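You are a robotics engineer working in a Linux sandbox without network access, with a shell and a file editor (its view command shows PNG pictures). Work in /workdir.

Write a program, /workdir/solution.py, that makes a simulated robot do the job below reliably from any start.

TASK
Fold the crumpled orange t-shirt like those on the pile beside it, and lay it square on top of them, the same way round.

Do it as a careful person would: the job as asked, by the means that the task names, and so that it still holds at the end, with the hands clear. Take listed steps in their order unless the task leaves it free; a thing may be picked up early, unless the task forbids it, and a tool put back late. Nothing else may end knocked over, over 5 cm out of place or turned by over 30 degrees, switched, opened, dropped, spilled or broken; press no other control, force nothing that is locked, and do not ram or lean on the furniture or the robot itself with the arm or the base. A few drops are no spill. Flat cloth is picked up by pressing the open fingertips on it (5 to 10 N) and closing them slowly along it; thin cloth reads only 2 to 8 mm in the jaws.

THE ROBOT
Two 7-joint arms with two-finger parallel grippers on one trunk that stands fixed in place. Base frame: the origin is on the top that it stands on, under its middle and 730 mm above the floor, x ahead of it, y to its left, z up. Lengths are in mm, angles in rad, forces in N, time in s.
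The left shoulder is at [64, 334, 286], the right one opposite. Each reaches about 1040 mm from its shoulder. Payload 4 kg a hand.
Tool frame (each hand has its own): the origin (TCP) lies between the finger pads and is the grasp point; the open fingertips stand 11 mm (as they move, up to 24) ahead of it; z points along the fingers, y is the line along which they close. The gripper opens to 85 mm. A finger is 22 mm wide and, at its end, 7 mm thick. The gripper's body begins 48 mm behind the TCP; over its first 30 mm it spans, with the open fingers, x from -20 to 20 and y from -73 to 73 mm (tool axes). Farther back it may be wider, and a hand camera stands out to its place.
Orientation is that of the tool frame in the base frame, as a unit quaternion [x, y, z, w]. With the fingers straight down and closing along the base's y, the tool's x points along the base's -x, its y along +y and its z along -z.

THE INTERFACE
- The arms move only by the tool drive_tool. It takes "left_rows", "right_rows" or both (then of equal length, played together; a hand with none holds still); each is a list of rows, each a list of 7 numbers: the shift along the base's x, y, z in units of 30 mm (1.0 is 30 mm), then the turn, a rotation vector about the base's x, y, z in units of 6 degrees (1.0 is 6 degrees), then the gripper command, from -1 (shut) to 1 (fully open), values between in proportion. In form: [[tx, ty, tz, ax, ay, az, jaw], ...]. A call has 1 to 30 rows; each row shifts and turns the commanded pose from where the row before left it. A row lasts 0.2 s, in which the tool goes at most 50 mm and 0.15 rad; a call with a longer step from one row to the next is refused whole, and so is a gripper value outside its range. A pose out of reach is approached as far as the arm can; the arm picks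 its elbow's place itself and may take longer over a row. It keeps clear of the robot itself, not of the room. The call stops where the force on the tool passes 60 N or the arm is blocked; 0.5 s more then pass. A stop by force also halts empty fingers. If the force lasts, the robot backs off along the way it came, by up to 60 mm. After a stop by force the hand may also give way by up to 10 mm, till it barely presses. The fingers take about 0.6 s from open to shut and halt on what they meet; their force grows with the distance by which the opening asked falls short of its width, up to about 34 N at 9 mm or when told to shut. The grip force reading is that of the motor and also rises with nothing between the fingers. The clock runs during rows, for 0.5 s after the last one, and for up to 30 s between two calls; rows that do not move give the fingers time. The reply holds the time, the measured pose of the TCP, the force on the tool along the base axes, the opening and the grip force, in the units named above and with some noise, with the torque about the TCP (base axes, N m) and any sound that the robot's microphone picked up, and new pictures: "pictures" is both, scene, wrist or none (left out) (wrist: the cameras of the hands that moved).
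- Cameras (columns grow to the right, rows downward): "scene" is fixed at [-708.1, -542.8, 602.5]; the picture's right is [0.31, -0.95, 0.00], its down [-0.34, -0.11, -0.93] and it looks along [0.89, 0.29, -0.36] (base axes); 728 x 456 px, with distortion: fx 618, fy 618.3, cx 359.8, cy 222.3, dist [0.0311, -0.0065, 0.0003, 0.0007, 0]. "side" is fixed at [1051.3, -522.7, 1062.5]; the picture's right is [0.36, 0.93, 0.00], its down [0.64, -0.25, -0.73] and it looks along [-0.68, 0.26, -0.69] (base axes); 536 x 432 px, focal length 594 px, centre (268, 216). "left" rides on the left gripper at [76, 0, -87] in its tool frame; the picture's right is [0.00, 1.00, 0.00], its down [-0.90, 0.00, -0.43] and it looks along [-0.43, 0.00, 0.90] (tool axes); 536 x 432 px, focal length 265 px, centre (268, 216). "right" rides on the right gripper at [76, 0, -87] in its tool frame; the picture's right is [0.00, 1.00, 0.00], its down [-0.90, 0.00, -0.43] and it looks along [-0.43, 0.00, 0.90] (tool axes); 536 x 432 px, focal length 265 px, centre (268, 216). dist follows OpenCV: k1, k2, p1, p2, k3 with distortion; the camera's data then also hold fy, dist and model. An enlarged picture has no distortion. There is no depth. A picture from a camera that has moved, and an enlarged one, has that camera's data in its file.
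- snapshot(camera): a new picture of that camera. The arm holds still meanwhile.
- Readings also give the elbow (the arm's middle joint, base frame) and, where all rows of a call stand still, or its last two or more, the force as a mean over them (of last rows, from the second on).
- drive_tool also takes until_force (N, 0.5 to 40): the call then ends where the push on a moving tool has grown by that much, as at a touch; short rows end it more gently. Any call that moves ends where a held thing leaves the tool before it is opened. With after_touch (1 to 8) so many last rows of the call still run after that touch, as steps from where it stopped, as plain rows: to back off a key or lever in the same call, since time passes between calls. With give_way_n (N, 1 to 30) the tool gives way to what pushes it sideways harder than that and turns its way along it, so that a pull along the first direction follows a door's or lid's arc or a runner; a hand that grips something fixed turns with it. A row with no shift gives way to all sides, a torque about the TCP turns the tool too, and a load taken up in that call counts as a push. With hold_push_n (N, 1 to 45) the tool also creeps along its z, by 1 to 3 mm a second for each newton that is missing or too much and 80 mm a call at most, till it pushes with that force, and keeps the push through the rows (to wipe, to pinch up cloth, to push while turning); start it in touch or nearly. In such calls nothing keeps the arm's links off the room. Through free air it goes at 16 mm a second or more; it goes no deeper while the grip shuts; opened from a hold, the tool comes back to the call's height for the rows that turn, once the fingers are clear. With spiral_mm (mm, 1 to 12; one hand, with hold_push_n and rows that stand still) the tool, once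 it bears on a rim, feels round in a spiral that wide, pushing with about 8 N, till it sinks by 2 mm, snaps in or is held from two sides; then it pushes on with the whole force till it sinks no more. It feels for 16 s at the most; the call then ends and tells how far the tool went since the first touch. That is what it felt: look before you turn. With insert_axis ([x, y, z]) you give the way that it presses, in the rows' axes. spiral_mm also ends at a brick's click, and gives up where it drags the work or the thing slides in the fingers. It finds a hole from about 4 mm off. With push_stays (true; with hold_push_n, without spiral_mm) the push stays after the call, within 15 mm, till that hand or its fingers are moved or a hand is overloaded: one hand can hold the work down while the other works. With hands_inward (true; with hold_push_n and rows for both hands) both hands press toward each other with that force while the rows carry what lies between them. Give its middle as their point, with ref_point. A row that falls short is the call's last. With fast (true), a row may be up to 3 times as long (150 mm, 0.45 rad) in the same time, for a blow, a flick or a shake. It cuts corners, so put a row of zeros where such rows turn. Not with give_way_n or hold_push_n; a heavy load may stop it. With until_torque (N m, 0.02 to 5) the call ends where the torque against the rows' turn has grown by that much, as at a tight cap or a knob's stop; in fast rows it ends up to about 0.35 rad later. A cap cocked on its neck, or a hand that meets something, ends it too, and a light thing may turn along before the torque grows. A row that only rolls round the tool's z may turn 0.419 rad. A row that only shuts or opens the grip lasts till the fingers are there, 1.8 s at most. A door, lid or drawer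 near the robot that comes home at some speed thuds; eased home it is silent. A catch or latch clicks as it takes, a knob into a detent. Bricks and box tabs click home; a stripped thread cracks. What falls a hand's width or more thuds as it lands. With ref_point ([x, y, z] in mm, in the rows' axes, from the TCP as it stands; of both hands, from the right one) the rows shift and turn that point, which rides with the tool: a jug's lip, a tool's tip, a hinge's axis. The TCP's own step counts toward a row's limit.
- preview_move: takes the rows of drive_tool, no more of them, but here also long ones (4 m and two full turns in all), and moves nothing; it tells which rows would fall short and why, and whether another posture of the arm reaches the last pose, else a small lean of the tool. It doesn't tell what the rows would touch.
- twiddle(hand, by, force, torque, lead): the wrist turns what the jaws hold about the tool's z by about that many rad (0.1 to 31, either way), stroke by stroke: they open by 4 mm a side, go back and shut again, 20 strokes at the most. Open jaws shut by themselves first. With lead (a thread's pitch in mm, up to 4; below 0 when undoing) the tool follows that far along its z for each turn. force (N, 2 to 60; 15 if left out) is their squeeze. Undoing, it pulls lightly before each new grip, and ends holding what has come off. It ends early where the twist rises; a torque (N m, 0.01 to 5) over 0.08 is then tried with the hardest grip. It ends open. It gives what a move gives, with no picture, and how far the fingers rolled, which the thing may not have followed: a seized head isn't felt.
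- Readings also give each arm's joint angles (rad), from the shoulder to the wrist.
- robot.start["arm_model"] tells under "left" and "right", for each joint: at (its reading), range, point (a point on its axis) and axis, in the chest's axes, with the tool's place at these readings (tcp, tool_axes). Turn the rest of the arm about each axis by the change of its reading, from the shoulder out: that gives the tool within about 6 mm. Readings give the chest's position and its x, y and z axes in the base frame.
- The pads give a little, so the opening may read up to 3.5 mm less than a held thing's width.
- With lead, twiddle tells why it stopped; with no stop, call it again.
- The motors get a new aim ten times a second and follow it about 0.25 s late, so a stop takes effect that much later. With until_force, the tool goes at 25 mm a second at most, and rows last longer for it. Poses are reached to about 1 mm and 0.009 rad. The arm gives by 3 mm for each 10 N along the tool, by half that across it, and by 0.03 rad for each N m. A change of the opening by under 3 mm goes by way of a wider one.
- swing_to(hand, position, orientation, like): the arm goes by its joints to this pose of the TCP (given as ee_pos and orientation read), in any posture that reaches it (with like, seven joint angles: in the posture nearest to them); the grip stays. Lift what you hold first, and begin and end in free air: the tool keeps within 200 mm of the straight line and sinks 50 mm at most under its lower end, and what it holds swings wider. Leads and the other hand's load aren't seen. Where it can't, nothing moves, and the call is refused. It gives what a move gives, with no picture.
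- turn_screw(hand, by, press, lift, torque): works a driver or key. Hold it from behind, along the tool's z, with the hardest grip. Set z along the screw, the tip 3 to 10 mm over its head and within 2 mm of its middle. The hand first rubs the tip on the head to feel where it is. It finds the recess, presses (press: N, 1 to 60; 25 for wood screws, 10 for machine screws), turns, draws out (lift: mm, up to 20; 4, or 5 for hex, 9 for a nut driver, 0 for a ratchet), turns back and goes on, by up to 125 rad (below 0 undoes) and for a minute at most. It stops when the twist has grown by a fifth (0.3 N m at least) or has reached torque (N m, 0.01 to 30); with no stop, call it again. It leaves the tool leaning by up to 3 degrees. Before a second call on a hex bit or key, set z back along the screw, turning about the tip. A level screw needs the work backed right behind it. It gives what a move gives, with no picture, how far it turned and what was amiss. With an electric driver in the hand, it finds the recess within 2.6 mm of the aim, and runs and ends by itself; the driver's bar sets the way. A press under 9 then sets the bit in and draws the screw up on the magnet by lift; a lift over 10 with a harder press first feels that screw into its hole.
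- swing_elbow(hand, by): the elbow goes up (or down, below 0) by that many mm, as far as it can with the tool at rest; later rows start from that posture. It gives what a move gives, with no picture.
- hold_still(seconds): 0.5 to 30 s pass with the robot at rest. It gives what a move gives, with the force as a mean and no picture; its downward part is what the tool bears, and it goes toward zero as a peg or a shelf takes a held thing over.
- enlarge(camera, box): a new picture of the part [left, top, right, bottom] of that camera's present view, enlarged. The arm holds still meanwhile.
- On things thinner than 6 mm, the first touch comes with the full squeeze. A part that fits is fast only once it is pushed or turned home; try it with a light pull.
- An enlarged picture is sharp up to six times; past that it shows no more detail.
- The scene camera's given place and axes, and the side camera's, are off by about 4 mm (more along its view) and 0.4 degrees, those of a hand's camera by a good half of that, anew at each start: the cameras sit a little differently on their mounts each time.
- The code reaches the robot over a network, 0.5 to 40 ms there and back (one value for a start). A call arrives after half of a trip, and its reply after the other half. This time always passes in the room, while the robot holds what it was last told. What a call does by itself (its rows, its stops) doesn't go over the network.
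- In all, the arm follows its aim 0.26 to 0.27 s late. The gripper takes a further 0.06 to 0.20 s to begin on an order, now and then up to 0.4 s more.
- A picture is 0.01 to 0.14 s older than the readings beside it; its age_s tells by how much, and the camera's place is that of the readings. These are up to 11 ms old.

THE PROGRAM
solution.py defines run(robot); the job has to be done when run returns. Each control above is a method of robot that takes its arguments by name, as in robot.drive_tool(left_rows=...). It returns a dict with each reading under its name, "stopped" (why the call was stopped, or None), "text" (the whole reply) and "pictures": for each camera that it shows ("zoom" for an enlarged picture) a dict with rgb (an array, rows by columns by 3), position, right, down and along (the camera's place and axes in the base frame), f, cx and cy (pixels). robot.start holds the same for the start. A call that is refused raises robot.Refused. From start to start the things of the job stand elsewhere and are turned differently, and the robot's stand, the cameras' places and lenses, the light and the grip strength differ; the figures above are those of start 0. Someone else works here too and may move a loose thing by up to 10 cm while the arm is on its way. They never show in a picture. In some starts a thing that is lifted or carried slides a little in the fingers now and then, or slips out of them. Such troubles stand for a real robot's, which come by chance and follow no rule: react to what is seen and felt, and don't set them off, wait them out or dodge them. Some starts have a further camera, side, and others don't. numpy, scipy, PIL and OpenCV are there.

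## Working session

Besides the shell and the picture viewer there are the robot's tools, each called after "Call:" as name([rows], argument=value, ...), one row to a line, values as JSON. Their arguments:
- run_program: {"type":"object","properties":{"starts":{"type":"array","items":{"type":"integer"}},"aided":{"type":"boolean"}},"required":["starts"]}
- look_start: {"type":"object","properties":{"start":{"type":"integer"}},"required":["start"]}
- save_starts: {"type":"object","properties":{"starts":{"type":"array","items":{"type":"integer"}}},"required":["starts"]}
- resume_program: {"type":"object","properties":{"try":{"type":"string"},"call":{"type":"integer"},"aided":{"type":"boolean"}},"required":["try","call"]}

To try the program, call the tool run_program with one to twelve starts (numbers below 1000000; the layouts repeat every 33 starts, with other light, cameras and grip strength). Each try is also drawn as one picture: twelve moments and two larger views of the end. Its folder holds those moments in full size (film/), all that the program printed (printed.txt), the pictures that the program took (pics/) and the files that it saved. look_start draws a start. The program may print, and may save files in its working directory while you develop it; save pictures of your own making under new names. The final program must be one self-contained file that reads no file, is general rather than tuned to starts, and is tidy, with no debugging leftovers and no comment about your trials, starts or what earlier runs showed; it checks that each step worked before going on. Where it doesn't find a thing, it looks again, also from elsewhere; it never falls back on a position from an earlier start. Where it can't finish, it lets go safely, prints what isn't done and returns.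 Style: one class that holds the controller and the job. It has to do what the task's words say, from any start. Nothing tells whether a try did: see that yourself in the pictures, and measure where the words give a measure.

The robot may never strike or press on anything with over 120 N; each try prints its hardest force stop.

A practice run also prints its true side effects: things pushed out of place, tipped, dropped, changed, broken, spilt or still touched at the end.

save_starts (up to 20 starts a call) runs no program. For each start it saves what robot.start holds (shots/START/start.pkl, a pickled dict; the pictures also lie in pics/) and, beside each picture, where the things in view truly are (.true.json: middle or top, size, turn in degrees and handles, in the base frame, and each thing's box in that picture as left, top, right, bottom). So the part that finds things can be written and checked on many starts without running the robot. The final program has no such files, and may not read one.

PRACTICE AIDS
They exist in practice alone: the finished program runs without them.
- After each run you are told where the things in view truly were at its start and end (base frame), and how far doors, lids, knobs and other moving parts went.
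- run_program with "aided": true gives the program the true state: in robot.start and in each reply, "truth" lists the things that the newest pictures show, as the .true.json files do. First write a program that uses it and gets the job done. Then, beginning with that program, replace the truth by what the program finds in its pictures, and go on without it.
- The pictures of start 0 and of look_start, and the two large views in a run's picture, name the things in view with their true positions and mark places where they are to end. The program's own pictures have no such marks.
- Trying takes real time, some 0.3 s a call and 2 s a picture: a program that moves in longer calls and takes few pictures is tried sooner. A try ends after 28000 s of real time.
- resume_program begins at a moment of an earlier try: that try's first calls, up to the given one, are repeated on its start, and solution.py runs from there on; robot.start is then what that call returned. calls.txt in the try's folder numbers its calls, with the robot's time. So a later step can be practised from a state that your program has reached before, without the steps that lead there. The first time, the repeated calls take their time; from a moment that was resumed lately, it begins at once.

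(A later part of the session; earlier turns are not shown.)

Call:
run_program(starts=[172,205,238,271,173,176,178,182,183,188,185,186], aided=true)

```text
start 172: the program ran to its end; ended at 200 s after 70 calls; force stops 0; side effects: none; picture: runs/025_start172/film.png
truly, at the start (base frame, mm): orange junior crew t-shirt middle [195.0, 169.0, 26.0], its own corners (two of the hem, then the upper outer ends) [[144.0, 138.0, 6.0], [163.0, 188.0, 2.0], [209.0, 137.0, 1.0], [173.0, 313.0, 7.0]], the middle of its top edge [229.0, 212.0, 2.0], 20% lying open
truly, at the end (base frame, mm): orange junior crew t-shirt middle [-127.0, 213.0, 74.0], its own corners (two of the hem, then the upper outer ends) [[-92.0, 98.0, 64.0], [-164.0, 116.0, 64.0], [-129.0, 169.0, 63.0], [-162.0, 176.0, 78.0]], the middle of its top edge [-130.0, 98.0, 66.0], 28% lying open; folded orange t-shirt middle [-148.0, 203.0, 52.0], turned -180.0 degrees; folded orange t-shirt middle [-146.0, 203.0, 31.0], turned -179.0 degrees; folded orange t-shirt middle [-154.0, 200.0, 10.0], turned 179.0 degrees
none
Going on from a new look: the fingers do not get hold of the cloth
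['pick_up', 'spread', 'halve', 'halve', 'lay_on_pile']

start 205: the program ran to its end; ended at 205 s after 69 calls; force stops 0; side effects: none; picture: runs/025_start205/film.png
truly, at the start (base frame, mm): orange junior crew t-shirt middle [195.0, 169.0, 26.0], its own corners (two of the hem, then the upper outer ends) [[144.0, 138.0, 6.0], [163.0, 188.0, 2.0], [209.0, 137.0, 1.0], [173.0, 313.0, 7.0]], the middle of its top edge [229.0, 212.0, 2.0], 20% lying open
truly, at the end (base frame, mm): orange junior crew t-shirt middle [-133.0, 206.0, 74.0], its own corners (two of the hem, then the upper outer ends) [[-70.0, 83.0, 57.0], [-145.0, 113.0, 64.0], [-134.0, 160.0, 63.0], [-65.0, 218.0, 66.0]], the middle of its top edge [-150.0, 88.0, 65.0], 29% lying open; folded orange t-shirt middle [-136.0, 206.0, 52.0], turned 178.0 degrees; folded orange t-shirt middle [-137.0, 209.0, 31.0], turned 179.0 degrees; folded orange t-shirt middle [-148.0, 201.0, 10.0], turned 178.0 degrees
none
Going on from a new look: the fingers do not get hold of the cloth
['pick_up', 'spread', 'halve', 'halve', 'lay_on_pile']

start 238: the program ran to its end; ended at 317 s after 130 calls; force stops 0; side effects: none; picture: runs/025_start238/film.png
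truly, at the start (base frame, mm): orange junior crew t-shirt middle [195.0, 169.0, 26.0], its own corners (two of the hem, then the upper outer ends) [[144.0, 138.0, 6.0], [163.0, 188.0, 2.0], [209.0, 137.0, 1.0], [173.0, 313.0, 7.0]], the middle of its top edge [229.0, 212.0, 2.0], 20% lying open
truly, at the end (base frame, mm): orange junior crew t-shirt middle [-134.0, 215.0, 74.0], its own corners (two of the hem, then the upper outer ends) [[-75.0, 88.0, 65.0], [-174.0, 114.0, 64.0], [-151.0, 172.0, 63.0], [-180.0, 210.0, 77.0]], the middle of its top edge [-127.0, 104.0, 66.0], 29% lying open; folded orange t-shirt middle [-148.0, 203.0, 52.0], turned -180.0 degrees; folded orange t-shirt middle [-146.0, 203.0, 31.0], turned -179.0 degrees; folded orange t-shirt middle [-154.0, 200.0, 10.0], turned 179.0 degrees
near
Going on from a new look: an arm fell short of its aim
Going on from a new look: an arm fell short of its aim
Going on from a new look: an arm fell short of its aim
Going on from a new look: an arm fell short of its aim
Going on from a new look: an arm fell short of its aim
Going on from a new look: an arm fell short of its aim
Going on from a new look: an arm fell short of its aim
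Going on from a new look: there is no free way for the arms
['pick_up', 'pick_up', 'pick_up', 'pick_up', 'pick_up', 'pick_up', 'spread', 'halve', 'halve', 'lay_on_pile', 'lay_on_pile']

start 271: the program ran to its end; ended at 540 s after 189 calls; force stops 0; side effects: none; picture: runs/025_start271/film.png
truly, at the start (base frame, mm): orange junior crew t-shirt middle [195.0, 169.0, 26.0], its own corners (two of the hem, then the upper outer ends) [[144.0, 138.0, 6.0], [163.0, 188.0, 2.0], [209.0, 137.0, 1.0], [173.0, 313.0, 7.0]], the middle of its top edge [229.0, 212.0, 2.0], 20% lying open
truly, at the end (base frame, mm): orange junior crew t-shirt middle [328.0, -79.0, 11.0], its own corners (two of the hem, then the upper outer ends) [[230.0, -189.0, 2.0], [447.0, -345.0, 6.0], [386.0, -1.0, 14.0], [379.0, 177.0, 4.0]], the middle of its top edge [182.0, 27.0, 2.0], 46% lying open
truly, parts that move: flight case left latch turns from 0 (shut) to 70 (open) degrees: 0 at the start, 0 to 0 on the way, 0 at the end
near
Going on from a new look: an arm fell short of its aim
Going on from a new look: the fingers do not get hold of the cloth
Going on from a new look: an arm fell short of its aim
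['pick_up', 'pick_up', 'spread', 'halve', 'halve', 'lay_on_pile', 'spread', 'put_down', 'pick_up', 'spread', 'pick_up', 'spread', 'spread', 'pick_up', 'spread', 'put_down', 'pick_up', 'spread', 'pick_up', 'spread', 'spread', 'pick_up', 'spread', 'spread']

start 173: the program ran to its end; ended at 130 s after 42 calls; force stops 0; side effects: none; picture: runs/025_start173/film.png
truly, at the start (base frame, mm): orange junior crew t-shirt middle [365.0, -78.0, 26.0], its own corners (two of the hem, then the upper outer ends) [[367.0, -18.0, 6.0], [398.0, -62.0, 2.0], [330.0, -73.0, 1.0], [498.0, -137.0, 7.0]], the middle of its top edge [383.0, -130.0, 2.0], 20% lying open; folded orange t-shirt middle [403.0, 248.0, 52.0], turned 90.0 degrees; folded orange t-shirt middle [403.0, 246.0, 31.0], turned 91.0 degrees; folded orange t-shirt middle [400.0, 254.0, 10.0], turned 89.0 degrees
truly, at the end (base frame, mm): orange junior crew t-shirt middle [400.0, -63.0, 8.0], its own corners (two of the hem, then the upper outer ends) [[242.0, -178.0, 3.0], [331.0, 136.0, 12.0], [466.0, 89.0, 6.0], [343.0, -273.0, 9.0]], the middle of its top edge [292.0, -51.0, 6.0], 48% lying open; folded orange t-shirt middle [403.0, 248.0, 52.0], turned 90.0 degrees; folded orange t-shirt middle [403.0, 246.0, 31.0], turned 91.0 degrees
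fold
['pick_up', 'spread', 'put_down', 'pick_up', 'spread', 'halve']

start 176: the program ran to its end; ended at 115 s after 44 calls; force stops 0; side effects: none; picture: runs/025_start176/film.png
truly, at the start (base frame, mm): orange junior crew t-shirt middle [444.0, -104.0, 26.0], its own corners (two of the hem, then the upper outer ends) [[445.0, -45.0, 6.0], [477.0, -87.0, 2.0], [409.0, -100.0, 1.0], [578.0, -161.0, 7.0]], the middle of its top edge [463.0, -156.0, 2.0], 20% lying open; folded orange t-shirt middle [503.0, 248.0, 52.0], turned 90.0 degrees; folded orange t-shirt middle [503.0, 246.0, 31.0], turned 91.0 degrees; folded orange t-shirt middle [500.0, 254.0, 10.0], turned 89.0 degrees
truly, at the end (base frame, mm): orange junior crew t-shirt middle [350.0, -2.0, 10.0], its own corners (two of the hem, then the upper outer ends) [[365.0, -174.0, 8.0], [180.0, 58.0, 2.0], [302.0, 130.0, 5.0], [440.0, -118.0, 18.0]], the middle of its top edge [250.0, -60.0, 4.0], 45% lying open
drop
Going on from a new look: the cloth slipped out of the fingers
['pick_up', 'spread', 'pick_up', 'spread', 'halve']

start 178: the program ran to its end; ended at 511 s after 166 calls; force stops 0; side effects: crew tee is still touched; picture: runs/025_start178/film.png
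truly, at the start (base frame, mm): orange junior crew t-shirt middle [588.0, -502.0, 26.0], its own corners (two of the hem, then the upper outer ends) [[613.0, -448.0, 6.0], [625.0, -500.0, 2.0], [558.0, -484.0, 1.0], [687.0, -609.0, 7.0]], the middle of its top edge [584.0, -557.0, 2.0], 20% lying open
truly, at the end (base frame, mm): orange junior crew t-shirt middle [532.0, -69.0, 23.0], its own corners (two of the hem, then the upper outer ends) [[557.0, -93.0, 33.0], [368.0, -290.0, 2.0], [662.0, -42.0, 7.0], [642.0, 60.0, 42.0]], the middle of its top edge [682.0, 1.0, 29.0], 31% lying open; folded orange t-shirt middle [814.0, -251.0, 52.0], turned 45.0 degrees; folded orange t-shirt middle [816.0, -244.0, 10.0], turned 44.0 degrees; folded orange t-shirt middle [813.0, -252.0, 31.0], turned 46.0 degrees
spread top
Going on from a new look: the cloth slipped out of the fingers
['pick_up', 'spread', 'spread', 'spread', 'put_down', 'pick_up', 'spread', 'spread', 'pick_up', 'spread', 'spread', 'pick_up', 'spread', 'put_down', 'pick_up', 'spread', 'pick_up', 'spread', 'put_down', 'pick_up', 'spread', 'pick_up', 'spread', 'put_down', 'pick_up', 'spread', 'put_down', 'pick_up', 'spread']

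start 182: the program ran to its end; ended at 877 s after 349 calls; force stops 7, the hardest at 65 N; side effects: crew tee on the floor; picture: runs/025_start182/film.png
truly, at the start (base frame, mm): orange junior crew t-shirt middle [233.0, -340.0, 26.0], its own corners (two of the hem, then the upper outer ends) [[254.0, -284.0, 6.0], [270.0, -336.0, 2.0], [202.0, -324.0, 1.0], [340.0, -440.0, 7.0]], the middle of its top edge [233.0, -395.0, 2.0], 20% lying open; folded orange t-shirt middle [496.0, -75.0, 52.0], turned 45.0 degrees; folded orange t-shirt middle [495.0, -76.0, 31.0], turned 46.0 degrees; folded orange t-shirt middle [498.0, -68.0, 10.0], turned 44.0 degrees
truly, at the end (base frame, mm): orange junior crew t-shirt middle [730.0, -553.0, -717.0], its own corners (two of the hem, then the upper outer ends) [[627.0, -379.0, -712.0], [473.0, -569.0, -728.0], [821.0, -566.0, -728.0], [853.0, -469.0, -720.0]], the middle of its top edge [898.0, -607.0, -726.0], 46% lying open
k: the shirt is not where it was
Going on from a new look: the shirt is not where it was
Going on from a new look: the shirt is not where it was
Going on from a new look: the shirt is not where it was
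Going on from a new look: the shirt is not to be seen
Going on from a new look: stopped in row 14 (right hand): the force on the tool passed its limit at 65 N (the readings are from after the stop); the commanded pose is now the measured one
Going on from a new look: an arm fell short of its aim
Going on from a new look: the fingers do not get hold of the cloth
Going on from a new look: stopped in row 4 (right hand): the force on the tool passed its limit at 60 N (the readings are from after the stop); the commanded pose is now the measured one
Going on from a new look: stopped in row 6 (left hand): the force on the tool passed its limit at 64 N (the readings are from after the stop); the commanded pose is now the measured one
Going on from a new look: stopped in row 4 (right hand): the force on the tool passed its limit at 60 N (the readings are from after the stop); the commanded pose is now the measured one
Going on from a new look: the fingers do not get hold of the cloth
Going on from a new look: stopped in row 4 (right hand): the force on the tool passed its limit at 60 N (the readings are from after the stop); the commanded pose is now the measured one
Going on from a new look: stopped in row 4 (right hand): the force on the tool passed its limit at 60 N (the readings are from after the stop); the commanded pose is now the measured one
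Going on from a new look: the fingers do not get hold of the cloth
Going on from a new look: the fingers do not get hold of the cloth
Going on from a new look: the fingers do not get hold of the cloth
Going on from a new look: stopped in row 4 (right hand): the force on the tool passed its limit at 60 N (the readings are from after the stop); the commanded pose is now the measured one
Going on from a new look: the fingers do not get hold of the cloth
Going on from a new look: the fingers do not get hold of the cloth
Going on from a new look: the fingers do not get hold of the cloth
Not done: the shirt does not lie folded and square on the pile.
['pick_up', 'spread', 'halve', 'spread', 'put_down', 'pick_up', 'spread', 'pick_up', 'spread', 'spread', 'pick_up', 'pick_up', 'pick_up', 'pick_up', 'pick_up', 'pick_up', 'pick_up', 'pick_up', 'pick_up', 'pick_up', 'pick_up', 'pick_up', 'pick_up', 'pick_up', 'pick_up', 'pick_up']

start 183: the program ran to its end; ended at 495 s after 171 calls; force stops 0; side effects: none; picture: runs/025_start183/film.png
truly, at the start (base frame, mm): orange junior crew t-shirt middle [260.0, -95.0, 26.0], its own corners (two of the hem, then the upper outer ends) [[246.0, -37.0, 6.0], [288.0, -69.0, 2.0], [226.0, -99.0, 1.0], [405.0, -114.0, 7.0]], the middle of its top edge [292.0, -140.0, 2.0], 20% lying open; folded orange t-shirt middle [303.0, 248.0, 52.0], turned 90.0 degrees; folded orange t-shirt middle [303.0, 246.0, 31.0], turned 91.0 degrees; folded orange t-shirt middle [300.0, 254.0, 10.0], turned 89.0 degrees
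truly, at the end (base frame, mm): orange junior crew t-shirt middle [333.0, -45.0, 9.0], its own corners (two of the hem, then the upper outer ends) [[174.0, -131.0, 2.0], [283.0, 100.0, 3.0], [422.0, 90.0, 7.0], [311.0, -179.0, 4.0]], the middle of its top edge [227.0, -12.0, 7.0], 46% lying open; folded orange t-shirt middle [303.0, 248.0, 52.0], turned 90.0 degrees; folded orange t-shirt middle [303.0, 246.0, 31.0], turned 91.0 degrees; folded orange t-shirt middle [300.0, 254.0, 10.0], turned 89.0 degrees
halve right
Going on from a new look: the cloth slipped out of the fingers
Going on from a new look: an arm fell short of its aim
['pick_up', 'spread', 'halve', 'spread', 'pick_up', 'spread', 'pick_up', 'spread', 'spread', 'spread', 'spread', 'pick_up', 'spread', 'put_down', 'pick_up', 'spread', 'put_down', 'pick_up', 'spread', 'put_down', 'pick_up', 'spread', 'pick_up', 'spread', 'halve']

start 188: the program ran to its end; ended at 529 s after 160 calls; force stops 0; side effects: none; picture: runs/025_start188/film.png
truly, at the start (base frame, mm): orange junior crew t-shirt middle [359.0, 305.0, 26.0], its own corners (two of the hem, then the upper outer ends) [[308.0, 336.0, 6.0], [361.0, 342.0, 2.0], [338.0, 277.0, 1.0], [476.0, 392.0, 7.0]], the middle of its top edge [413.0, 295.0, 2.0], 21% lying open; folded orange t-shirt middle [181.0, 531.0, 52.0], turned 135.0 degrees; folded orange t-shirt middle [181.0, 530.0, 31.0], turned 136.0 degrees; folded orange t-shirt middle [174.0, 533.0, 10.0], turned 134.0 degrees
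truly, at the end (base frame, mm): orange junior crew t-shirt middle [268.0, -12.0, 18.0], its own corners (two of the hem, then the upper outer ends) [[93.0, -79.0, 5.0], [104.0, -137.0, 2.0], [310.0, 10.0, 1.0], [451.0, -66.0, 14.0]], the middle of its top edge [462.0, 30.0, 10.0], 33% lying open
truly, parts that move: flight case left latch turns from 0 (shut) to 70 (open) degrees: 0 at the start, 0 to 0 on the way, 0 at the end
lay_on_pile left
Going on from a new look: the cloth slipped out of the fingers
['pick_up', 'spread', 'halve', 'lay_on_pile', 'spread', 'put_down', 'pick_up', 'spread', 'pick_up', 'spread', 'spread', 'pick_up', 'spread', 'put_down', 'pick_up', 'spread', 'put_down', 'pick_up', 'spread', 'put_down', 'pick_up', 'spread', 'put_down', 'pick_up', 'spread', 'put_down', 'pick_up', 'spread', 'pick_up', 'spread', 'spread', 'put_down', 'pick_up', 'spread', 'put_down']

start 185: the program ran to its end; ended at 490 s after 163 calls; force stops 0; side effects: none; picture: runs/025_start185/film.png
truly, at the start (base frame, mm): orange junior crew t-shirt middle [334.0, -85.0, 26.0], its own corners (two of the hem, then the upper outer ends) [[309.0, -31.0, 6.0], [357.0, -55.0, 2.0], [301.0, -96.0, 1.0], [480.0, -77.0, 7.0]], the middle of its top edge [374.0, -123.0, 2.0], 20% lying open; folded orange t-shirt middle [403.0, 247.0, 52.0], turned 90.0 degrees; folded orange t-shirt middle [403.0, 246.0, 31.0], turned 91.0 degrees; folded orange t-shirt middle [400.0, 254.0, 10.0], turned 89.0 degrees
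truly, at the end (base frame, mm): orange junior crew t-shirt middle [278.0, -13.0, 17.0], its own corners (two of the hem, then the upper outer ends) [[54.0, 85.0, 12.0], [283.0, -43.0, 49.0], [342.0, 39.0, 1.0], [349.0, -92.0, 45.0]], the middle of its top edge [307.0, -102.0, 1.0], 30% lying open; folded orange t-shirt middle [403.0, 248.0, 52.0], turned 90.0 degrees; folded orange t-shirt middle [403.0, 246.0, 31.0], turned 91.0 degrees; folded orange t-shirt middle [400.0, 254.0, 10.0], turned 89.0 degrees
lay_on_pile right
Going on from a new look: the cloth slipped out of the fingers
Going on from a new look: an arm fell short of its aim
Going on from a new look: an arm fell short of its aim
['pick_up', 'spread', 'halve', 'lay_on_pile', 'spread', 'put_down', 'pick_up', 'spread', 'pick_up', 'spread', 'put_down', 'pick_up', 'spread', 'pick_up', 'spread', 'spread', 'pick_up', 'spread', 'spread', 'spread', 'spread', 'put_down', 'pick_up', 'spread', 'spread', 'spread', 'put_down']

start 186: the program ran to its end; ended at 209 s after 71 calls; force stops 0; side effects: none; picture: runs/025_start186/film.png
truly, at the start (base frame, mm): orange junior crew t-shirt middle [257.0, -116.0, 26.0], its own corners (two of the hem, then the upper outer ends) [[244.0, -58.0, 6.0], [285.0, -92.0, 2.0], [223.0, -121.0, 1.0], [402.0, -139.0, 7.0]], the middle of its top edge [288.0, -162.0, 2.0], 20% lying open; folded orange t-shirt middle [303.0, 248.0, 52.0], turned 90.0 degrees; folded orange t-shirt middle [303.0, 246.0, 31.0], turned 91.0 degrees; folded orange t-shirt middle [300.0, 254.0, 10.0], turned 89.0 degrees
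truly, at the end (base frame, mm): orange junior crew t-shirt middle [334.0, -38.0, 9.0], its own corners (two of the hem, then the upper outer ends) [[187.0, -148.0, 4.0], [287.0, 117.0, 1.0], [421.0, 78.0, 12.0], [259.0, -231.0, 1.0]], the middle of its top edge [226.0, 1.0, 7.0], 45% lying open; folded orange t-shirt middle [303.0, 248.0, 52.0], turned 90.0 degrees; folded orange t-shirt middle [303.0, 246.0, 31.0], turned 91.0 degrees; folded orange t-shirt middle [300.0, 254.0, 10.0], turned 89.0 degrees
lobe
Going on from a new look: an arm fell short of its aim
['pick_up', 'spread', 'put_down', 'pick_up', 'spread', 'spread', 'spread', 'spread', 'halve']
```

```bash
cd /workdir; python3 dev/end.py '025_start172,025_start205,025_start238'; cp dev/o.png dev/o1.png; python3 dev/seq.py '025_*' 2>&1 | cut -c1-220
```

```text
== runs/025_start172 ['none']
  0 start    open 0.20 0.42 0.59 0.61   pick_up spread [R:d27 w3 far b467] {L:b62 w2 R:d26 w3}
  1 spread   open 0.62 0.79             halve -2.1 ]) !the fingers do not get
  2 halve    open 0.63 0.83             halve -2.2 ]) {L:c84 w4 R:n139 w4}
  3 halve    open 0.46 0.41             lay_on_pile {L:d200 w6 R:a60 w6}
  4 lay_on_pile open 0.28                 
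== runs/025_start173 ['fold']
  0 start    open 0.20 0.42 0.59 0.61   pick_up spread [R:b150 w3 far d310] put_down
  1 put_down open 0.30 0.45 0.72 0.63   pick_up spread [R:d17 w6 far b403] {L:b78 w6 R:d16 w6} [L:b84 w6 far d438]
  2 spread   open 0.49 0.71             halve -3.  ]) {L:c134 w3 R:d117 w3}
  3 halve    open 0.48                 
== runs/025_start176 ['drop']
  0 start    open 0.20 0.42 0.59 0.57   pick_up spread !the cloth slipped out
  1 spread   open 0.20 0.49 0.60 0.62   pick_up spread [R:d20 w6 far b440] {L:b51 w2 R:d20 w5} [L:b53 w2 far d484]
  2 spread   open 0.63 0.87             halve -1.92]) {L:c141 w4 R:d114 w4}
  3 halve    open 0.45                 
== runs/025_start178 ['spread top']
  0 start    open 0.20 0.50 0.58 0.58   pick_up spread [R:d30 w3 far b473] !the cloth slipped out spread [L:b52 w2 far n410] {L:b50 w2 R:n67 w6} [R:n69 w6 far b462] spread [R:n69 w6 far a337] put_down
  1 put_down open 0.36 0.45 0.54 0.65   pick_up spread [R:a72 w2 far c417] {L:c38 w4 R:a69 w2} [L:c38 w4 far a471] spread [L:c40 w4 far a419] {L:c41 w4 R:a31 w4}
  2 spread   open 0.62 0.84 0.57 0.86   pick_up spread [R:d28 w3 far b409] {L:b50 w3 R:d29 w3} [L:b50 w3 far d457] spread [L:b54 w3 far d426] {L:b42 w3 R:d41 w4}
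  3 spread   open 0.56 0.56 0.89 0.59   pick_up spread [R:d138 w3 far b339] put_down
  4 put_down open 0.33 0.42 0.51 0.55   pick_up spread [R:b130 w4 far n442] {L:n61 w3 R:b136 w3}
  5 spread   open 0.42 0.59 0.76 0.60   pick_up spread [R:c49 w4 far a352] put_down
  6 put_down open 0.33 0.62 0.52 0.59   pick_up spread [R:a28 w3 far c416] {L:c66 w6 R:a29 w3}
  7 spread   open 0.50 0.49 0.47 0.74   pick_up spread [R:c28 w7 far a365] put_down
  8 put_down open 0.27 0.42 0.53 0.55   pick_up spread [R:d44 w2 far b362] put_down
  9 put_down open 0.32 0.45 0.52 0.54   pick_up spread [R:b31 w3 far d384] {L:n73 w6 R:b54 w3} [L:n72 w6 far b415]
== runs/025_start182 ['halve left']
  0 start    open 0.20 0.44 0.60 0.60   pick_up spread [R:d29 w3 far b506] {L:b52 w2 R:d28 w3}
  1 spread   open 0.58 0.81             halve 2.57]) !the cloth slipped out spread !an arm fell short of i put_down
  2 put_down open 0.35 0.65 0.53 0.64   pick_up spread [R:a73 w3 far n420] {L:n79 w7 R:a80 w3}
  3 spread   open 0.35 0.40 0.61 0.79   pick_up spread [R:b29 w2 far n445] {L:n124 w2 R:b29 w2} [L:n106 w2 far b475] spread !an arm fell short of i
  4 spread   open 0.46                  !the shirt is not where
  5 spread   open 0.46                  !the shirt is not where
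  6 spread   open 0.46                  !the shirt is not where
  7 spread   open 0.46                  !the shirt is not where !the shirt is not to be
  8 spread   open 0.46 0.26 0.30 0.30   pick_up !stopped in row 14 (rig
  9 pick_up  open 0.46 0.40 0.48 0.52   pick_up !an arm fell short of i
 10 pick_up  open 0.46 0.40 0.68 0.51   pick_up !the fingers do not get
 11 pick_up  open 0.46 0.39 0.65 0.54   pick_up !stopped in row 4 (righ
 12 pick_up  open 0.46 0.40 0.67 0.54   pick_up !stopped in row 6 (left
 13 pick_up  open 0.46 0.40 0.66 0.55   pick_up !stopped in row 4 (righ
 14 pick_up  open 0.46 0.40 0.67 0.53   pick_up !the fingers do not get
 15 pick_up  open 0.46 0.40 0.66 0.54   pick_up !stopped in row 4 (righ
 16 pick_up  open 0.46 0.40 0.67 0.55   pick_up !stopped in row 4 (righ
 17 pick_up  open 0.46 0.40 0.67 0.54   pick_up !the fingers do not get
 18 pick_up  open 0.46 0.40 0.67 0.55   pick_up !the fingers do not get
 19 pick_up  open 0.46 0.39 0.66 0.55   pick_up !the fingers do not get
 20 pick_up  open 0.46 0.41 0.67 0.53   pick_up !stopped in row 4 (righ
 21 pick_up  open 0.46 0.40 0.67 0.55   pick_up !the fingers do not get
 22 pick_up  open 0.46 0.39 0.66 0.54   pick_up !the fingers do not get
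 23 pick_up  open 0.46 0.40 0.66 0.55   pick_up !the fingers do not get
== runs/025_start183 ['halve right']
  0 start    open 0.20 0.42 0.60 0.61   pick_up spread [R:d27 w5 far b479] {L:b38 w2 R:d26 w5}
  1 spread   open 0.64 0.90 0.77        halve -2.68]) !the cloth slipped out spread [L:c151 w4 far a442] {L:c124 w4 R:a38 w5} [R:a38 w5 far n457]
  2 spread   open 0.48 0.67 0.47 0.67   pick_up spread [R:d30 w5 far b389] {L:b43 w3 R:d32 w4}
  3 spread   open 0.58 0.50 0.71 0.60   pick_up spread [R:b52 w4 far d384] {L:d44 w4 R:b55 w4} [L:d46 w4 far b466] spread !an arm fell short of i spread [L:d48 w3 far b438] {L:d43 w3 R:b27 w3} [R:b30 w3 far n462] spread 
  4 spread   open 0.54 0.60 0.69 0.64   pick_up spread [R:n69 w4 far b357] put_down
  5 put_down open 0.31 0.44 0.51 0.52   pick_up spread [R:a82 w3 far c375] put_down
  6 put_down open 0.31 0.62 0.61 0.46   pick_up spread [R:c43 w4 far a341] put_down
  7 put_down open 0.28 0.52 0.56 0.65   pick_up spread [R:a50 w4 far c395] {L:c37 w5 R:a52 w4}
  8 spread   open 0.46 0.64 0.61 0.88   pick_up spread [R:d27 w4 far b460] {L:b33 w5 R:d26 w4} [L:b34 w5 far d502]
  9 spread   open 0.64 0.90             halve -2.74]) {L:c140 w4 R:d133 w4}
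 10 halve    open 0.46                 
== runs/025_start185 ['lay_on_pile right']
  0 start    open 0.20 0.42 0.60 0.61   pick_up spread [R:d20 w4 far b480] {L:b41 w2 R:d18 w4}
  1 spread   open 0.64 0.90             halve -2.91]) {L:c141 w4 R:d135 w4}
  2 halve    open 0.45                  lay_on_pile !the cloth slipped out spread [L:d196 w5 far c320] put_down
  3 put_down open 0.26 0.46 0.51 0.62   pick_up spread [R:c22 w4 far d389] {L:d31 w4 R:c23 w4}
  4 spread   open 0.36 0.54 0.55 0.61   pick_up spread [R:a36 w4 far c350] put_down
  5 put_down open 0.27 0.47 0.46 0.53   pick_up spread [R:c38 w5 far a420] {L:a44 w4 R:c47 w4}
  6 spread   open 0.53 0.70 0.61 0.87   pick_up spread [L:d27 w4 far b474] {L:d27 w4 R:b28 w2} [R:b29 w2 far d481] spread [R:b32 w2 far d422] {L:d35 w4 R:b28 w2}
  7 spread   open 0.43 0.49 0.79 0.62   pick_up spread [R:d50 w3 far c395] {L:c40 w4 R:d49 w3} [L:c40 w4 far a501] spread !an arm fell short of i spread [L:c40 w4 far d423] {L:c41 w4 R:d35 w6} [R:d36 w5 far c471] spread 
  8 put_down open 0.24 0.53 0.53 0.54   pick_up spread [R:c73 w4 far a410] {L:a32 w5 R:c71 w4} [L:a32 w5 far n421] spread !an arm fell short of i spread [L:a33 w4 far c353] put_down
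== runs/025_start186 ['lobe']
  0 start    open 0.20 0.42 0.61 0.61   pick_up spread [R:b145 w4 far d317] put_down
  1 put_down open 0.35 0.57 0.62 0.87   pick_up spread [R:d27 w3 far b420] {L:b66 w3 R:d27 w3} [L:b71 w3 far d471] spread !an arm fell short of i spread [L:b76 w3 far d448] {L:b67 w3 R:d36 w4} [R:d35 w4 far c479] spread 
  2 spread   open 0.65 0.90             halve -2.72]) {L:n142 w5 R:d133 w4}
  3 halve    open 0.45                 
== runs/025_start188 ['lay_on_pile left']
  0 start    open 0.21 0.43 0.55 0.58   pick_up spread [L:d25 w4 far b485] {L:d23 w4 R:b25 w2}
  1 spread   open 0.67 0.89             halve -0.36]) {L:d140 w3 R:c142 w4}
  2 halve    open 0.45                  lay_on_pile !the cloth slipped out spread [R:a77 w6 far c315] put_down
  3 put_down open 0.26 0.52 0.63 0.60   pick_up spread [R:c24 w5 far a475] {L:a38 w3 R:c25 w4}
  4 spread   open 0.65 0.90 0.51 0.51   pick_up spread [R:d65 w4 far b396] {L:b24 w3 R:d66 w4} [L:b22 w3 far d481] spread [L:b26 w3 far d412] {L:b23 w3 R:n103 w4}
  5 spread   open 0.53 0.49 0.52 0.50   pick_up spread [R:n128 w4 far a356] put_down
  6 put_down open 0.35 0.55 0.66 0.52   pick_up spread [R:a26 w5 far n331] put_down
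  7 put_down open 0.31 0.45 0.69 0.49   pick_up spread [R:c56 w4 far a347] put_down
  8 put_down open 0.29 0.66 0.61 0.47   pick_up spread [R:d93 w4 far b365] put_down
  9 put_down open 0.30 0.72 0.52 0.55   pick_up spread [R:c61 w6 far a335] put_down
 10 put_down open 0.30 0.54 0.48 0.53   pick_up spread [R:d85 w6 far b385] {L:b39 w2 R:d89 w6}
 11 spread   open 0.50 0.63 0.85 0.59   pick_up spread [L:b7 w2 far n404] {L:b4 w2 R:n44 w4} [R:n44 w4 far b481] spread [R:n40 w4 far b371] put_down
 12 put_down open 0.36 0.48 0.53 0.56   pick_up spread [R:a92 w5 far d346] put_down
== runs/025_start205 ['none']
  0 start    open 0.20 0.41 0.59 0.61   pick_up spread [R:d29 w3 far b472] {L:b39 w2 R:d28 w3}
  1 spread   open 0.64 0.82             halve -2.1 ]) !the fingers do not get
  2 halve    open 0.62 0.81             halve -2.19]) {L:c73 w3 R:d135 w3}
  3 halve    open 0.46 0.43             lay_on_pile {L:d103 w6 R:a40 w6}
  4 lay_on_pile open 0.29                 
== runs/025_start238 ['near']
  0 start    open 0.20 0.42 0.59 0.60   pick_up !an arm fell short of i
  1 pick_up  open 0.20 0.42 0.60 0.60   pick_up !an arm fell short of i
  2 pick_up  open 0.20 0.43 0.58 0.61   pick_up !an arm fell short of i
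  3 pick_up  open 0.20 0.42 0.58 0.61   pick_up !an arm fell short of i
  4 pick_up  open 0.20 0.42 0.59 0.61   pick_up !an arm fell short of i
  5 pick_up  open 0.20 0.42 0.59 0.60   pick_up spread [R:d32 w2 far b483] {L:b38 w2 R:d35 w2}
  6 spread   open 0.66 0.84             halve -2.08]) !an arm fell short of i
  7 halve    open 0.65 0.85             halve -2.19]) {L:c113 w3 R:d138 w4} !an arm fell short of i
  8 halve    open 0.46 0.41             lay_on_pile {L:d203 w6 R:a44 w6}
  9 lay_on_pile open 0.29                  lay_on_pile !there is no free way f
 10 lay_on_pile open 0.29                 
== runs/025_start271 ['near']
  0 start    open 0.20 0.42 0.58 0.60   pick_up !an arm fell short of i
  1 pick_up  open 0.20 0.42 0.59 0.59   pick_up spread [R:d37 w2 far b463] {L:b32 w2 R:d38 w2}
  2 spread   open 0.64 0.76             halve -2.05]) !the fingers do not get
  3 halve    open 0.64 0.77             halve -2.17]) {L:c87 w3 R:d136 w3}
  4 halve    open 0.45 0.40             lay_on_pile {L:d133 w4 R:a43 w5} !an arm fell short of i spread [L:d152 w4 far c330] put_down
  5 put_down open 0.30 0.63 0.85 0.60   pick_up spread [L:c28 w3 far a445] {L:c30 w3 R:a31 w4}
  6 spread   open 0.59 0.74 0.56 0.91   pick_up spread [L:d35 w4 far b407] {L:d29 w4 R:b96 w3} [R:b92 w3 far d437] spread [R:b85 w3 far d395] {L:d94 w4 R:b92 w2}
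  7 spread   open 0.65 0.67 0.75 0.55   pick_up spread [L:d80 w4 far c331] put_down
  8 put_down open 0.34 0.45 0.63 0.54   pick_up spread [L:c24 w5 far a437] {L:c24 w5 R:a38 w5}
  9 spread   open 0.68 0.85 0.54 0.89   pick_up spread [L:d37 w3 far b409] {L:d36 w3 R:b54 w2} [R:b52 w2 far d453] spread [R:b52 w2 far n390] {L:n89 w5 R:b56 w2}
 10 spread   open 0.53 0.49 0.68 0.66   pick_up spread [L:n32 w4 far b377] {L:n32 w4 R:b35 w2} [R:b35 w2 far n380] spread [R:b34 w2 far d442] {L:d36 w4 R:b29 w2}
```

View /workdir/dev/o1.png

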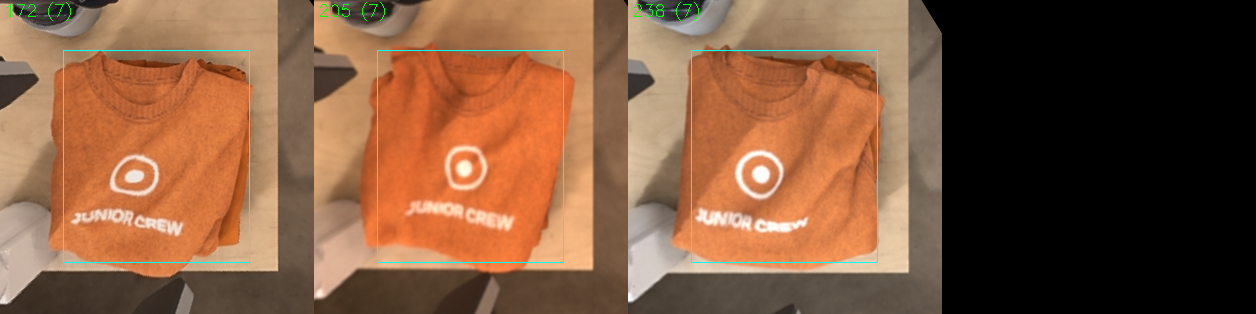

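```bash
cd /workdir; for r in 172 238 271; do echo "=== $r"; grep -v TRUTH runs/025_start$r/log.txt | grep -m2 -B7 "^TROUBLE" | cut -c1-230; done; grep -h "^plans\|^pile" runs/025_start172/log.txt | cut -c1-700
```

```text
=== 172
     r [ 385. -324.   32.] [ 1.02 -0.01  0.02] err [10.6 -7.5 12.3] 1.7 F[0.5, 0.8, 0.0] w0.0 g31.4 q[-0.24  0.6  -0.32  2.23  0.45  0.37  0.57] E63
#36 [412 t=110.0 cpu 0.0] drive_tool n=4 {}
     l [ 134. -174.   77.] [ 1.04 -0.    0.  ] err [ 0.9 -0.   0.9] 0.2 F[0.9, 0.7, 0.2] w4.1 g7.4 q[ 1.72  0.76  0.49  1.6  -0.43  0.89 -2.11] E79
     r [ 385. -323.   88.] [ 1.02 -0.01  0.02] err [10.3 -7.2 11.7] 1.4 F[-0.4, 0.5, -0.3] w0.0 g31.0 q[-0.35  0.47 -0.45  2.19  0.34  0.56  0.67] E70
#37 [430 t=112.7 cpu 0.0] drive_tool n=6 {}
     l [ 133. -175.  137.] [ 1.04 -0.    0.  ] err [-0.1 -0.5  1.1] 0.1 F[1.1, 0.3, 0.3] w24.1 g0.1 q[ 1.74  0.68  0.53  1.54 -0.38  1.03 -2.15] E76
     r [ 385. -323.  149.] [ 1.02 -0.01  0.02] err [10.4 -6.8 12.9] 1.4 F[0.0, -0.2, -0.3] w24.4 g0.0 q[-0.44  0.33 -0.55  2.11  0.22  0.76  0.78] E63
TROUBLE the fingers do not get hold of the cloth
=== 238
     r [171. 291. 106.] [ 1.77 -0.03  0.01] err [12.6 -7.8 14.5] 2.3 F[-0.1, -0.2, -0.6] w85.2 g0.0 q[ 1.26  0.96 -0.28  1.02  0.22  1.19  0.26] E47
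     ! right hand out of reach, approached as far as the arm can: row 6 (row 6: the arm would meet the other arm; short by 20.0 mm and 0.035 rad)
SHOT hover pick_up 19
#20 [71 t=64.1 cpu 0.0] drive_tool n=13 {}
     l [496. 441. 520.] [0.25 0.29 0.07] err [-0.   0.1 -0.3] 0.2 F[-0.5, 0.0, 0.2] w85.2 g0.0 q[-0.23  0.16  0.04  1.04 -0.01  1.65  0.01] E5
     r [170. 292.  62.] [ 1.77 -0.03  0.01] err [11.7 -6.4 41.6] 2.6 F[-0.2, 0.3, -1.0] w40.5 g0.0 q[ 1.26  1.01 -0.27  1.05  0.23  1.1   0.26] E47
     ! right hand out of reach, approached as far as the arm can: row 3 (row 3: the arm would meet the robot's body; short by 14.0 mm and 0.0 rad)
TROUBLE an arm fell short of its aim
--
     l [496. 441. 520.] [0.25 0.29 0.08] err [-0.  -0.4  0.5] 0.3 F[0.6, -0.5, -0.7] w40.5 g0.0 q[-0.22  0.15  0.04  1.05 -0.    1.64  0.01] E3
     r [172. 292. 106.] [ 1.78 -0.02  0.02] err [13.8 -9.2 15.2] 1.8 F[-0.4, -0.2, 0.5] w85.3 g0.1 q[ 1.23  0.97 -0.37  1.02  0.31  1.19  0.22] E63
     ! right hand out of reach, approached as far as the arm can: row 6 (row 6: the arm would meet the robot's body; short by 22.0 mm and 0.035 rad)
#28 [89 t=80.0 cpu 0.0] drive_tool n=13 {}
     l [496. 441. 520.] [0.25 0.29 0.08] err [-0.  -0.3  0.3] 0.3 F[-0.8, -0.1, 1.0] w40.5 g0.1 q[-0.22  0.15  0.04  1.05 -0.    1.64  0.01] E3
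     r [172. 293.  58.] [ 1.78 -0.02  0.02] err [13.2 -8.2 38.2] 1.9 F[-0.3, 0.2, -0.3] w39.2 g0.2 q[ 1.23  1.03 -0.36  1.06  0.32  1.09  0.21] E59
     ! right hand out of reach, approached as far as the arm can: row 3 (row 3: the arm would meet the robot's body; short by 10.0 mm and 0.0 rad)
TROUBLE an arm fell short of its aim
=== 271
     r [172. 292. 100.] [ 1.76 -0.01  0.01] err [ 8.4 -7.9  8.5] 1.4 F[0.6, -0.4, 0.6] w85.2 g0.0 q[ 1.3   0.95 -0.21  1.03  0.17  1.16  0.27] E39
     ! right hand out of reach, approached as far as the arm can: row 6 (row 6: the arm would meet the robot's body; short by 15.0 mm and 0.017 rad)
SHOT hover pick_up 17
#18 [69 t=62.6 cpu 0.0] drive_tool n=13 {}
     l [496. 441. 520.] [0.25 0.29 0.08] err [ 0.1 -0.1  0. ] 0.3 F[-0.1, -1.1, 0.7] w85.2 g0.0 q[-0.23  0.15  0.03  1.05 -0.    1.64  0.01] E5
     r [172. 292.  90.] [ 1.76 -0.01  0.01] err [ 8.2 -7.4 70.3] 1.6 F[-0.7, 0.9, 0.1] w40.4 g0.1 q[ 1.3   0.97 -0.2   1.04  0.17  1.14  0.27] E34
     ! right hand out of reach, approached as far as the arm can: row 1 (row 1: the arm would meet the robot's body; short by 5.0 mm and 0.0 rad)
TROUBLE an arm fell short of its aim
--
     r [ 397. -318.   36.] [ 1.08 -0.01  0.02] err [13.  -7.5 15.7] 1.7 F[0.9, -0.3, 0.4] w0.0 g33.3 q[-0.3   0.62 -0.42  2.19  0.55  0.44  0.52] E82
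#42 [533 t=126.4 cpu 0.0] drive_tool n=4 {}
     l [ 136. -181.   77.] [ 1.09 -0.    0.  ] err [ 1.  -0.2  0.6] 0.3 F[0.0, -0.5, 0.6] w3.1 g41.0 q[ 1.73  0.78  0.52  1.58 -0.46  0.91 -2.14] E88
     r [ 396. -318.   92.] [ 1.08 -0.01  0.02] err [12.5 -7.4 16.5] 1.4 F[0.7, 0.0, -0.1] w0.0 g33.0 q[-0.41  0.5  -0.57  2.15  0.42  0.61  0.63] E89
#43 [546 t=129.2 cpu 0.0] drive_tool n=6 {}
     l [ 134. -182.  138.] [ 1.09 -0.    0.  ] err [-1.5 -1.   1.7] 0.3 F[-0.5, -0.1, 0.2] w24.6 g0.0 q[ 1.76  0.7   0.56  1.52 -0.41  1.05 -2.19] E85
     r [ 395. -319.  153.] [ 1.08 -0.01  0.02] err [11.8 -8.5 16.8] 1.4 F[0.2, 0.4, -0.6] w24.4 g0.0 q[-0.52  0.37 -0.67  2.07  0.29  0.8   0.75] E84
TROUBLE the fingers do not get hold of the cloth
pile [-144.97  205.85   -1.57] 57.0 {'name': 'folded orange t-shirt', 'centre': [-148.0, 203.0, 52.0], 'size': [215.0, 244.0, 21.0], 'yaw': -180.0, 'tilt': 0, 'foot_top_z': [41.0, 62.0]}
plans 2.6 {('left', 'right'): (np.float64(77892.1329919619), array([267.  ,  80.  ,  -2.64])), ('right', 'left'): (np.float64(77734.79110273432), array([302.  , 123.  ,  -0.62]))} {'right': (np.float64(78807.9168419179), array([295.  ,  41.  ,  -1.32]), array([ 294. , -184. ,   -2.2])), 'left': (np.float64(78794.71899184685), array([170.  , -13.  ,   0.96]), array([275.  ,  84.  ,   0.22]))}
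```

```bash
cd /workdir; for r in 182 183 185 186; do echo "=== $r"; grep -v TRUTH runs/025_start$r/log.txt | grep -m2 -B8 "^TROUBLE an arm" | cut -c1-200 | grep -v "^SHOT\|  > "; done
```

```text
=== 182
     r [ 398. -223.  616.] [3.17 0.38 0.12] err [-2.  -0.1  1.1] 0.3 F[-0.2, 0.2, 0.8] w2.9 g33.5 q[ 2.17 -0.34  1.03  0.95  0.64  1.98  2.42] E144
#35 [617 t=110.9 cpu 0.1] drive_tool n=18 {}
     l [495. 445. 520.] [0.25 0.3  0.08] err [180.6 622.7 240.2] 78.1 F[0.2, 0.5, 0.5] w39.6 g0.1 q[-0.24  0.15  0.04  1.05 -0.01  1.63  0.02] E4
     r [ 186. -417.  323.] [ 2.46 -0.21 -0.18] err [38.8 76.2 13.1] 40.5 F[1.1, 1.4, -0.3] w2.9 g33.3 q[2.4  0.32 2.85 2.08 0.16 1.48 2.9 ] E87
#36 [630 t=112.1 cpu 0.0] drive_tool n=17 {'pictures': 'wrist', 'fast': True}
     l [495. 445. 520.] [0.25 0.3  0.08] err [180.6 622.6 240.3] 78.1 F[0.2, 1.0, 0.0] w39.6 g0.1 q[-0.24  0.15  0.04  1.05 -0.01  1.63  0.02] E4
     r [ 173. -444.  320.] [ 2.4  -0.17 -0.08] err [25.4 49.2  9.5] 34.8 F[0.4, 0.8, -0.1] w2.9 g33.9 q[2.38 0.3  3.06 2.08 0.14 1.45 3.06] E50
     ! right hand out of reach, approached as far as the arm can: row 3 (row 3: joint 3, 7 at its end (1 is at the shoulder); short by 15.0 mm and 0.14 rad)
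TROUBLE an arm fell short of its aim
--
STAGE spread ['left']
#77 [1803 t=250.7 cpu 0.1] drive_tool n=13 {'fast': True}
     l [316. -74. 599.] [ 0.51  0.02 -0.5 ] err [126.7  64.5 -16.2] 7.6 F[-0.7, -0.8, -0.6] w2.0 g33.9 q[ 0.78  0.23 -0.01  0.75 -0.34  1.77 -1.44] E6
     r [249. -13. 385.] [1.04 0.11 0.18] err [-0.3  0.   0.1] 0.2 F[-0.3, 0.1, 0.0] w85.1 g0.1 q[-0.34  0.03 -1.38  1.62  0.04  1.3  -0.01] E10
     ! left hand out of reach, approached as far as the arm can: row 10 (row 10: the arm would meet the other arm; short by 6.0 mm and 0.0 rad)
TROUBLE an arm fell short of its aim
=== 183
STAGE spread ['left']
#77 [1584 t=221.1 cpu 0.1] drive_tool n=12 {'fast': True}
     l [ 380. -148.  602.] [-1.77  0.15 -0.64] err [ 71.3  37.4 -12.9] 10.9 F[-0.9, -0.4, -0.4] w3.6 g21.4 q[ 0.7   0.33 -0.23  0.71 -0.2   1.51  0.83] E20
     r [ 304. -110.  384.] [0.74 0.07 0.06] err [ 0.4 -1.1 -0.5] 0.3 F[0.0, -0.3, 0.2] w85.2 g0.1 q[ 0.16 -0.02 -0.55  1.64 -0.01  1.43  0.03] E5
     ! left hand out of reach, approached as far as the arm can: row 10 (row 10: the arm would meet the other arm; short by 19.0 mm and 0.035 rad)
TROUBLE an arm fell short of its aim
=== 185
STAGE spread ['left']
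#119 [2614 t=351.7 cpu 0.1] drive_tool n=11 {'fast': True}
     l [ 375. -110.  600.] [-1.64  0.21 -0.54] err [ 50.2  19.5 -14.8] 6.5 F[0.6, 0.9, -1.4] w3.6 g44.7 q[ 0.55  0.31 -0.56  0.72  0.08  1.58  0.63] E45
     r [ 305. -101.  386.] [0.75 0.08 0.07] err [-0.7 -0.4  1.3] 0.5 F[-0.4, -0.9, -0.9] w85.3 g0.2 q[ 0.18 -0.02 -0.56  1.62 -0.01  1.42  0.01] E3
     ! left hand out of reach, approached as far as the arm can: row 10 (row 10: the arm would meet the other arm; short by 31.0 mm and 0.07 rad)
TROUBLE an arm fell short of its aim
--
STAGE spread ['left']
#153 [3530 t=459.7 cpu 0.1] drive_tool n=14 {'fast': True}
     l [ 372. -105.  602.] [-1.54  0.22 -0.53] err [ 47.2  24.6 -12.8] 10.9 F[-0.2, -0.5, -0.3] w4.7 g44.0 q[ 0.77  0.26 -0.12  0.74 -0.13  1.58  0.62] E16
     r [ 306. -101.  385.] [0.75 0.09 0.07] err [-0.2  0.2 -0.2] 0.0 F[-0.6, 0.4, -0.1] w85.4 g0.1 q[ 0.55 -0.03 -0.2   1.64 -0.    1.41  0.  ] E1
     ! left hand out of reach, approached as far as the arm can: row 13 (row 13: the arm would meet the other arm; short by 34.0 mm and 0.122 rad)
TROUBLE an arm fell short of its aim
=== 186
  extents [[-81.0, 18.0], [-128.0, 42.0], [-191.0, 80.0], [-169.0, 89.0], [-127.0, 69.0]] widths [[-129.0, 152.0], [-277.0, 170.0], [-153.0, 188.0], [-39.0, 162.0]] abcdn [[80.0, -41.0], [163.0, -264.
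STAGE spread ['left']
#35 [910 t=116.7 cpu 0.1] drive_tool n=12 {'fast': True}
     l [ 380. -147.  604.] [-1.77  0.18 -0.65] err [ 66.9  37.6 -10.6] 9.1 F[0.3, -0.3, -0.8] w2.7 g43.0 q[ 0.88  0.3   0.12  0.75 -0.36  1.49  0.91] E2
     r [ 305. -110.  384.] [0.74 0.07 0.07] err [ 1.4 -0.8 -1. ] 0.3 F[0.1, 0.0, -0.5] w85.2 g0.0 q[ 0.22 -0.02 -0.49  1.64 -0.02  1.43  0.03] E2
     ! left hand out of reach, approached as far as the arm can: row 10 (row 10: the arm would meet the other arm; short by 14.0 mm and 0.035 rad)
TROUBLE an arm fell short of its aim
```

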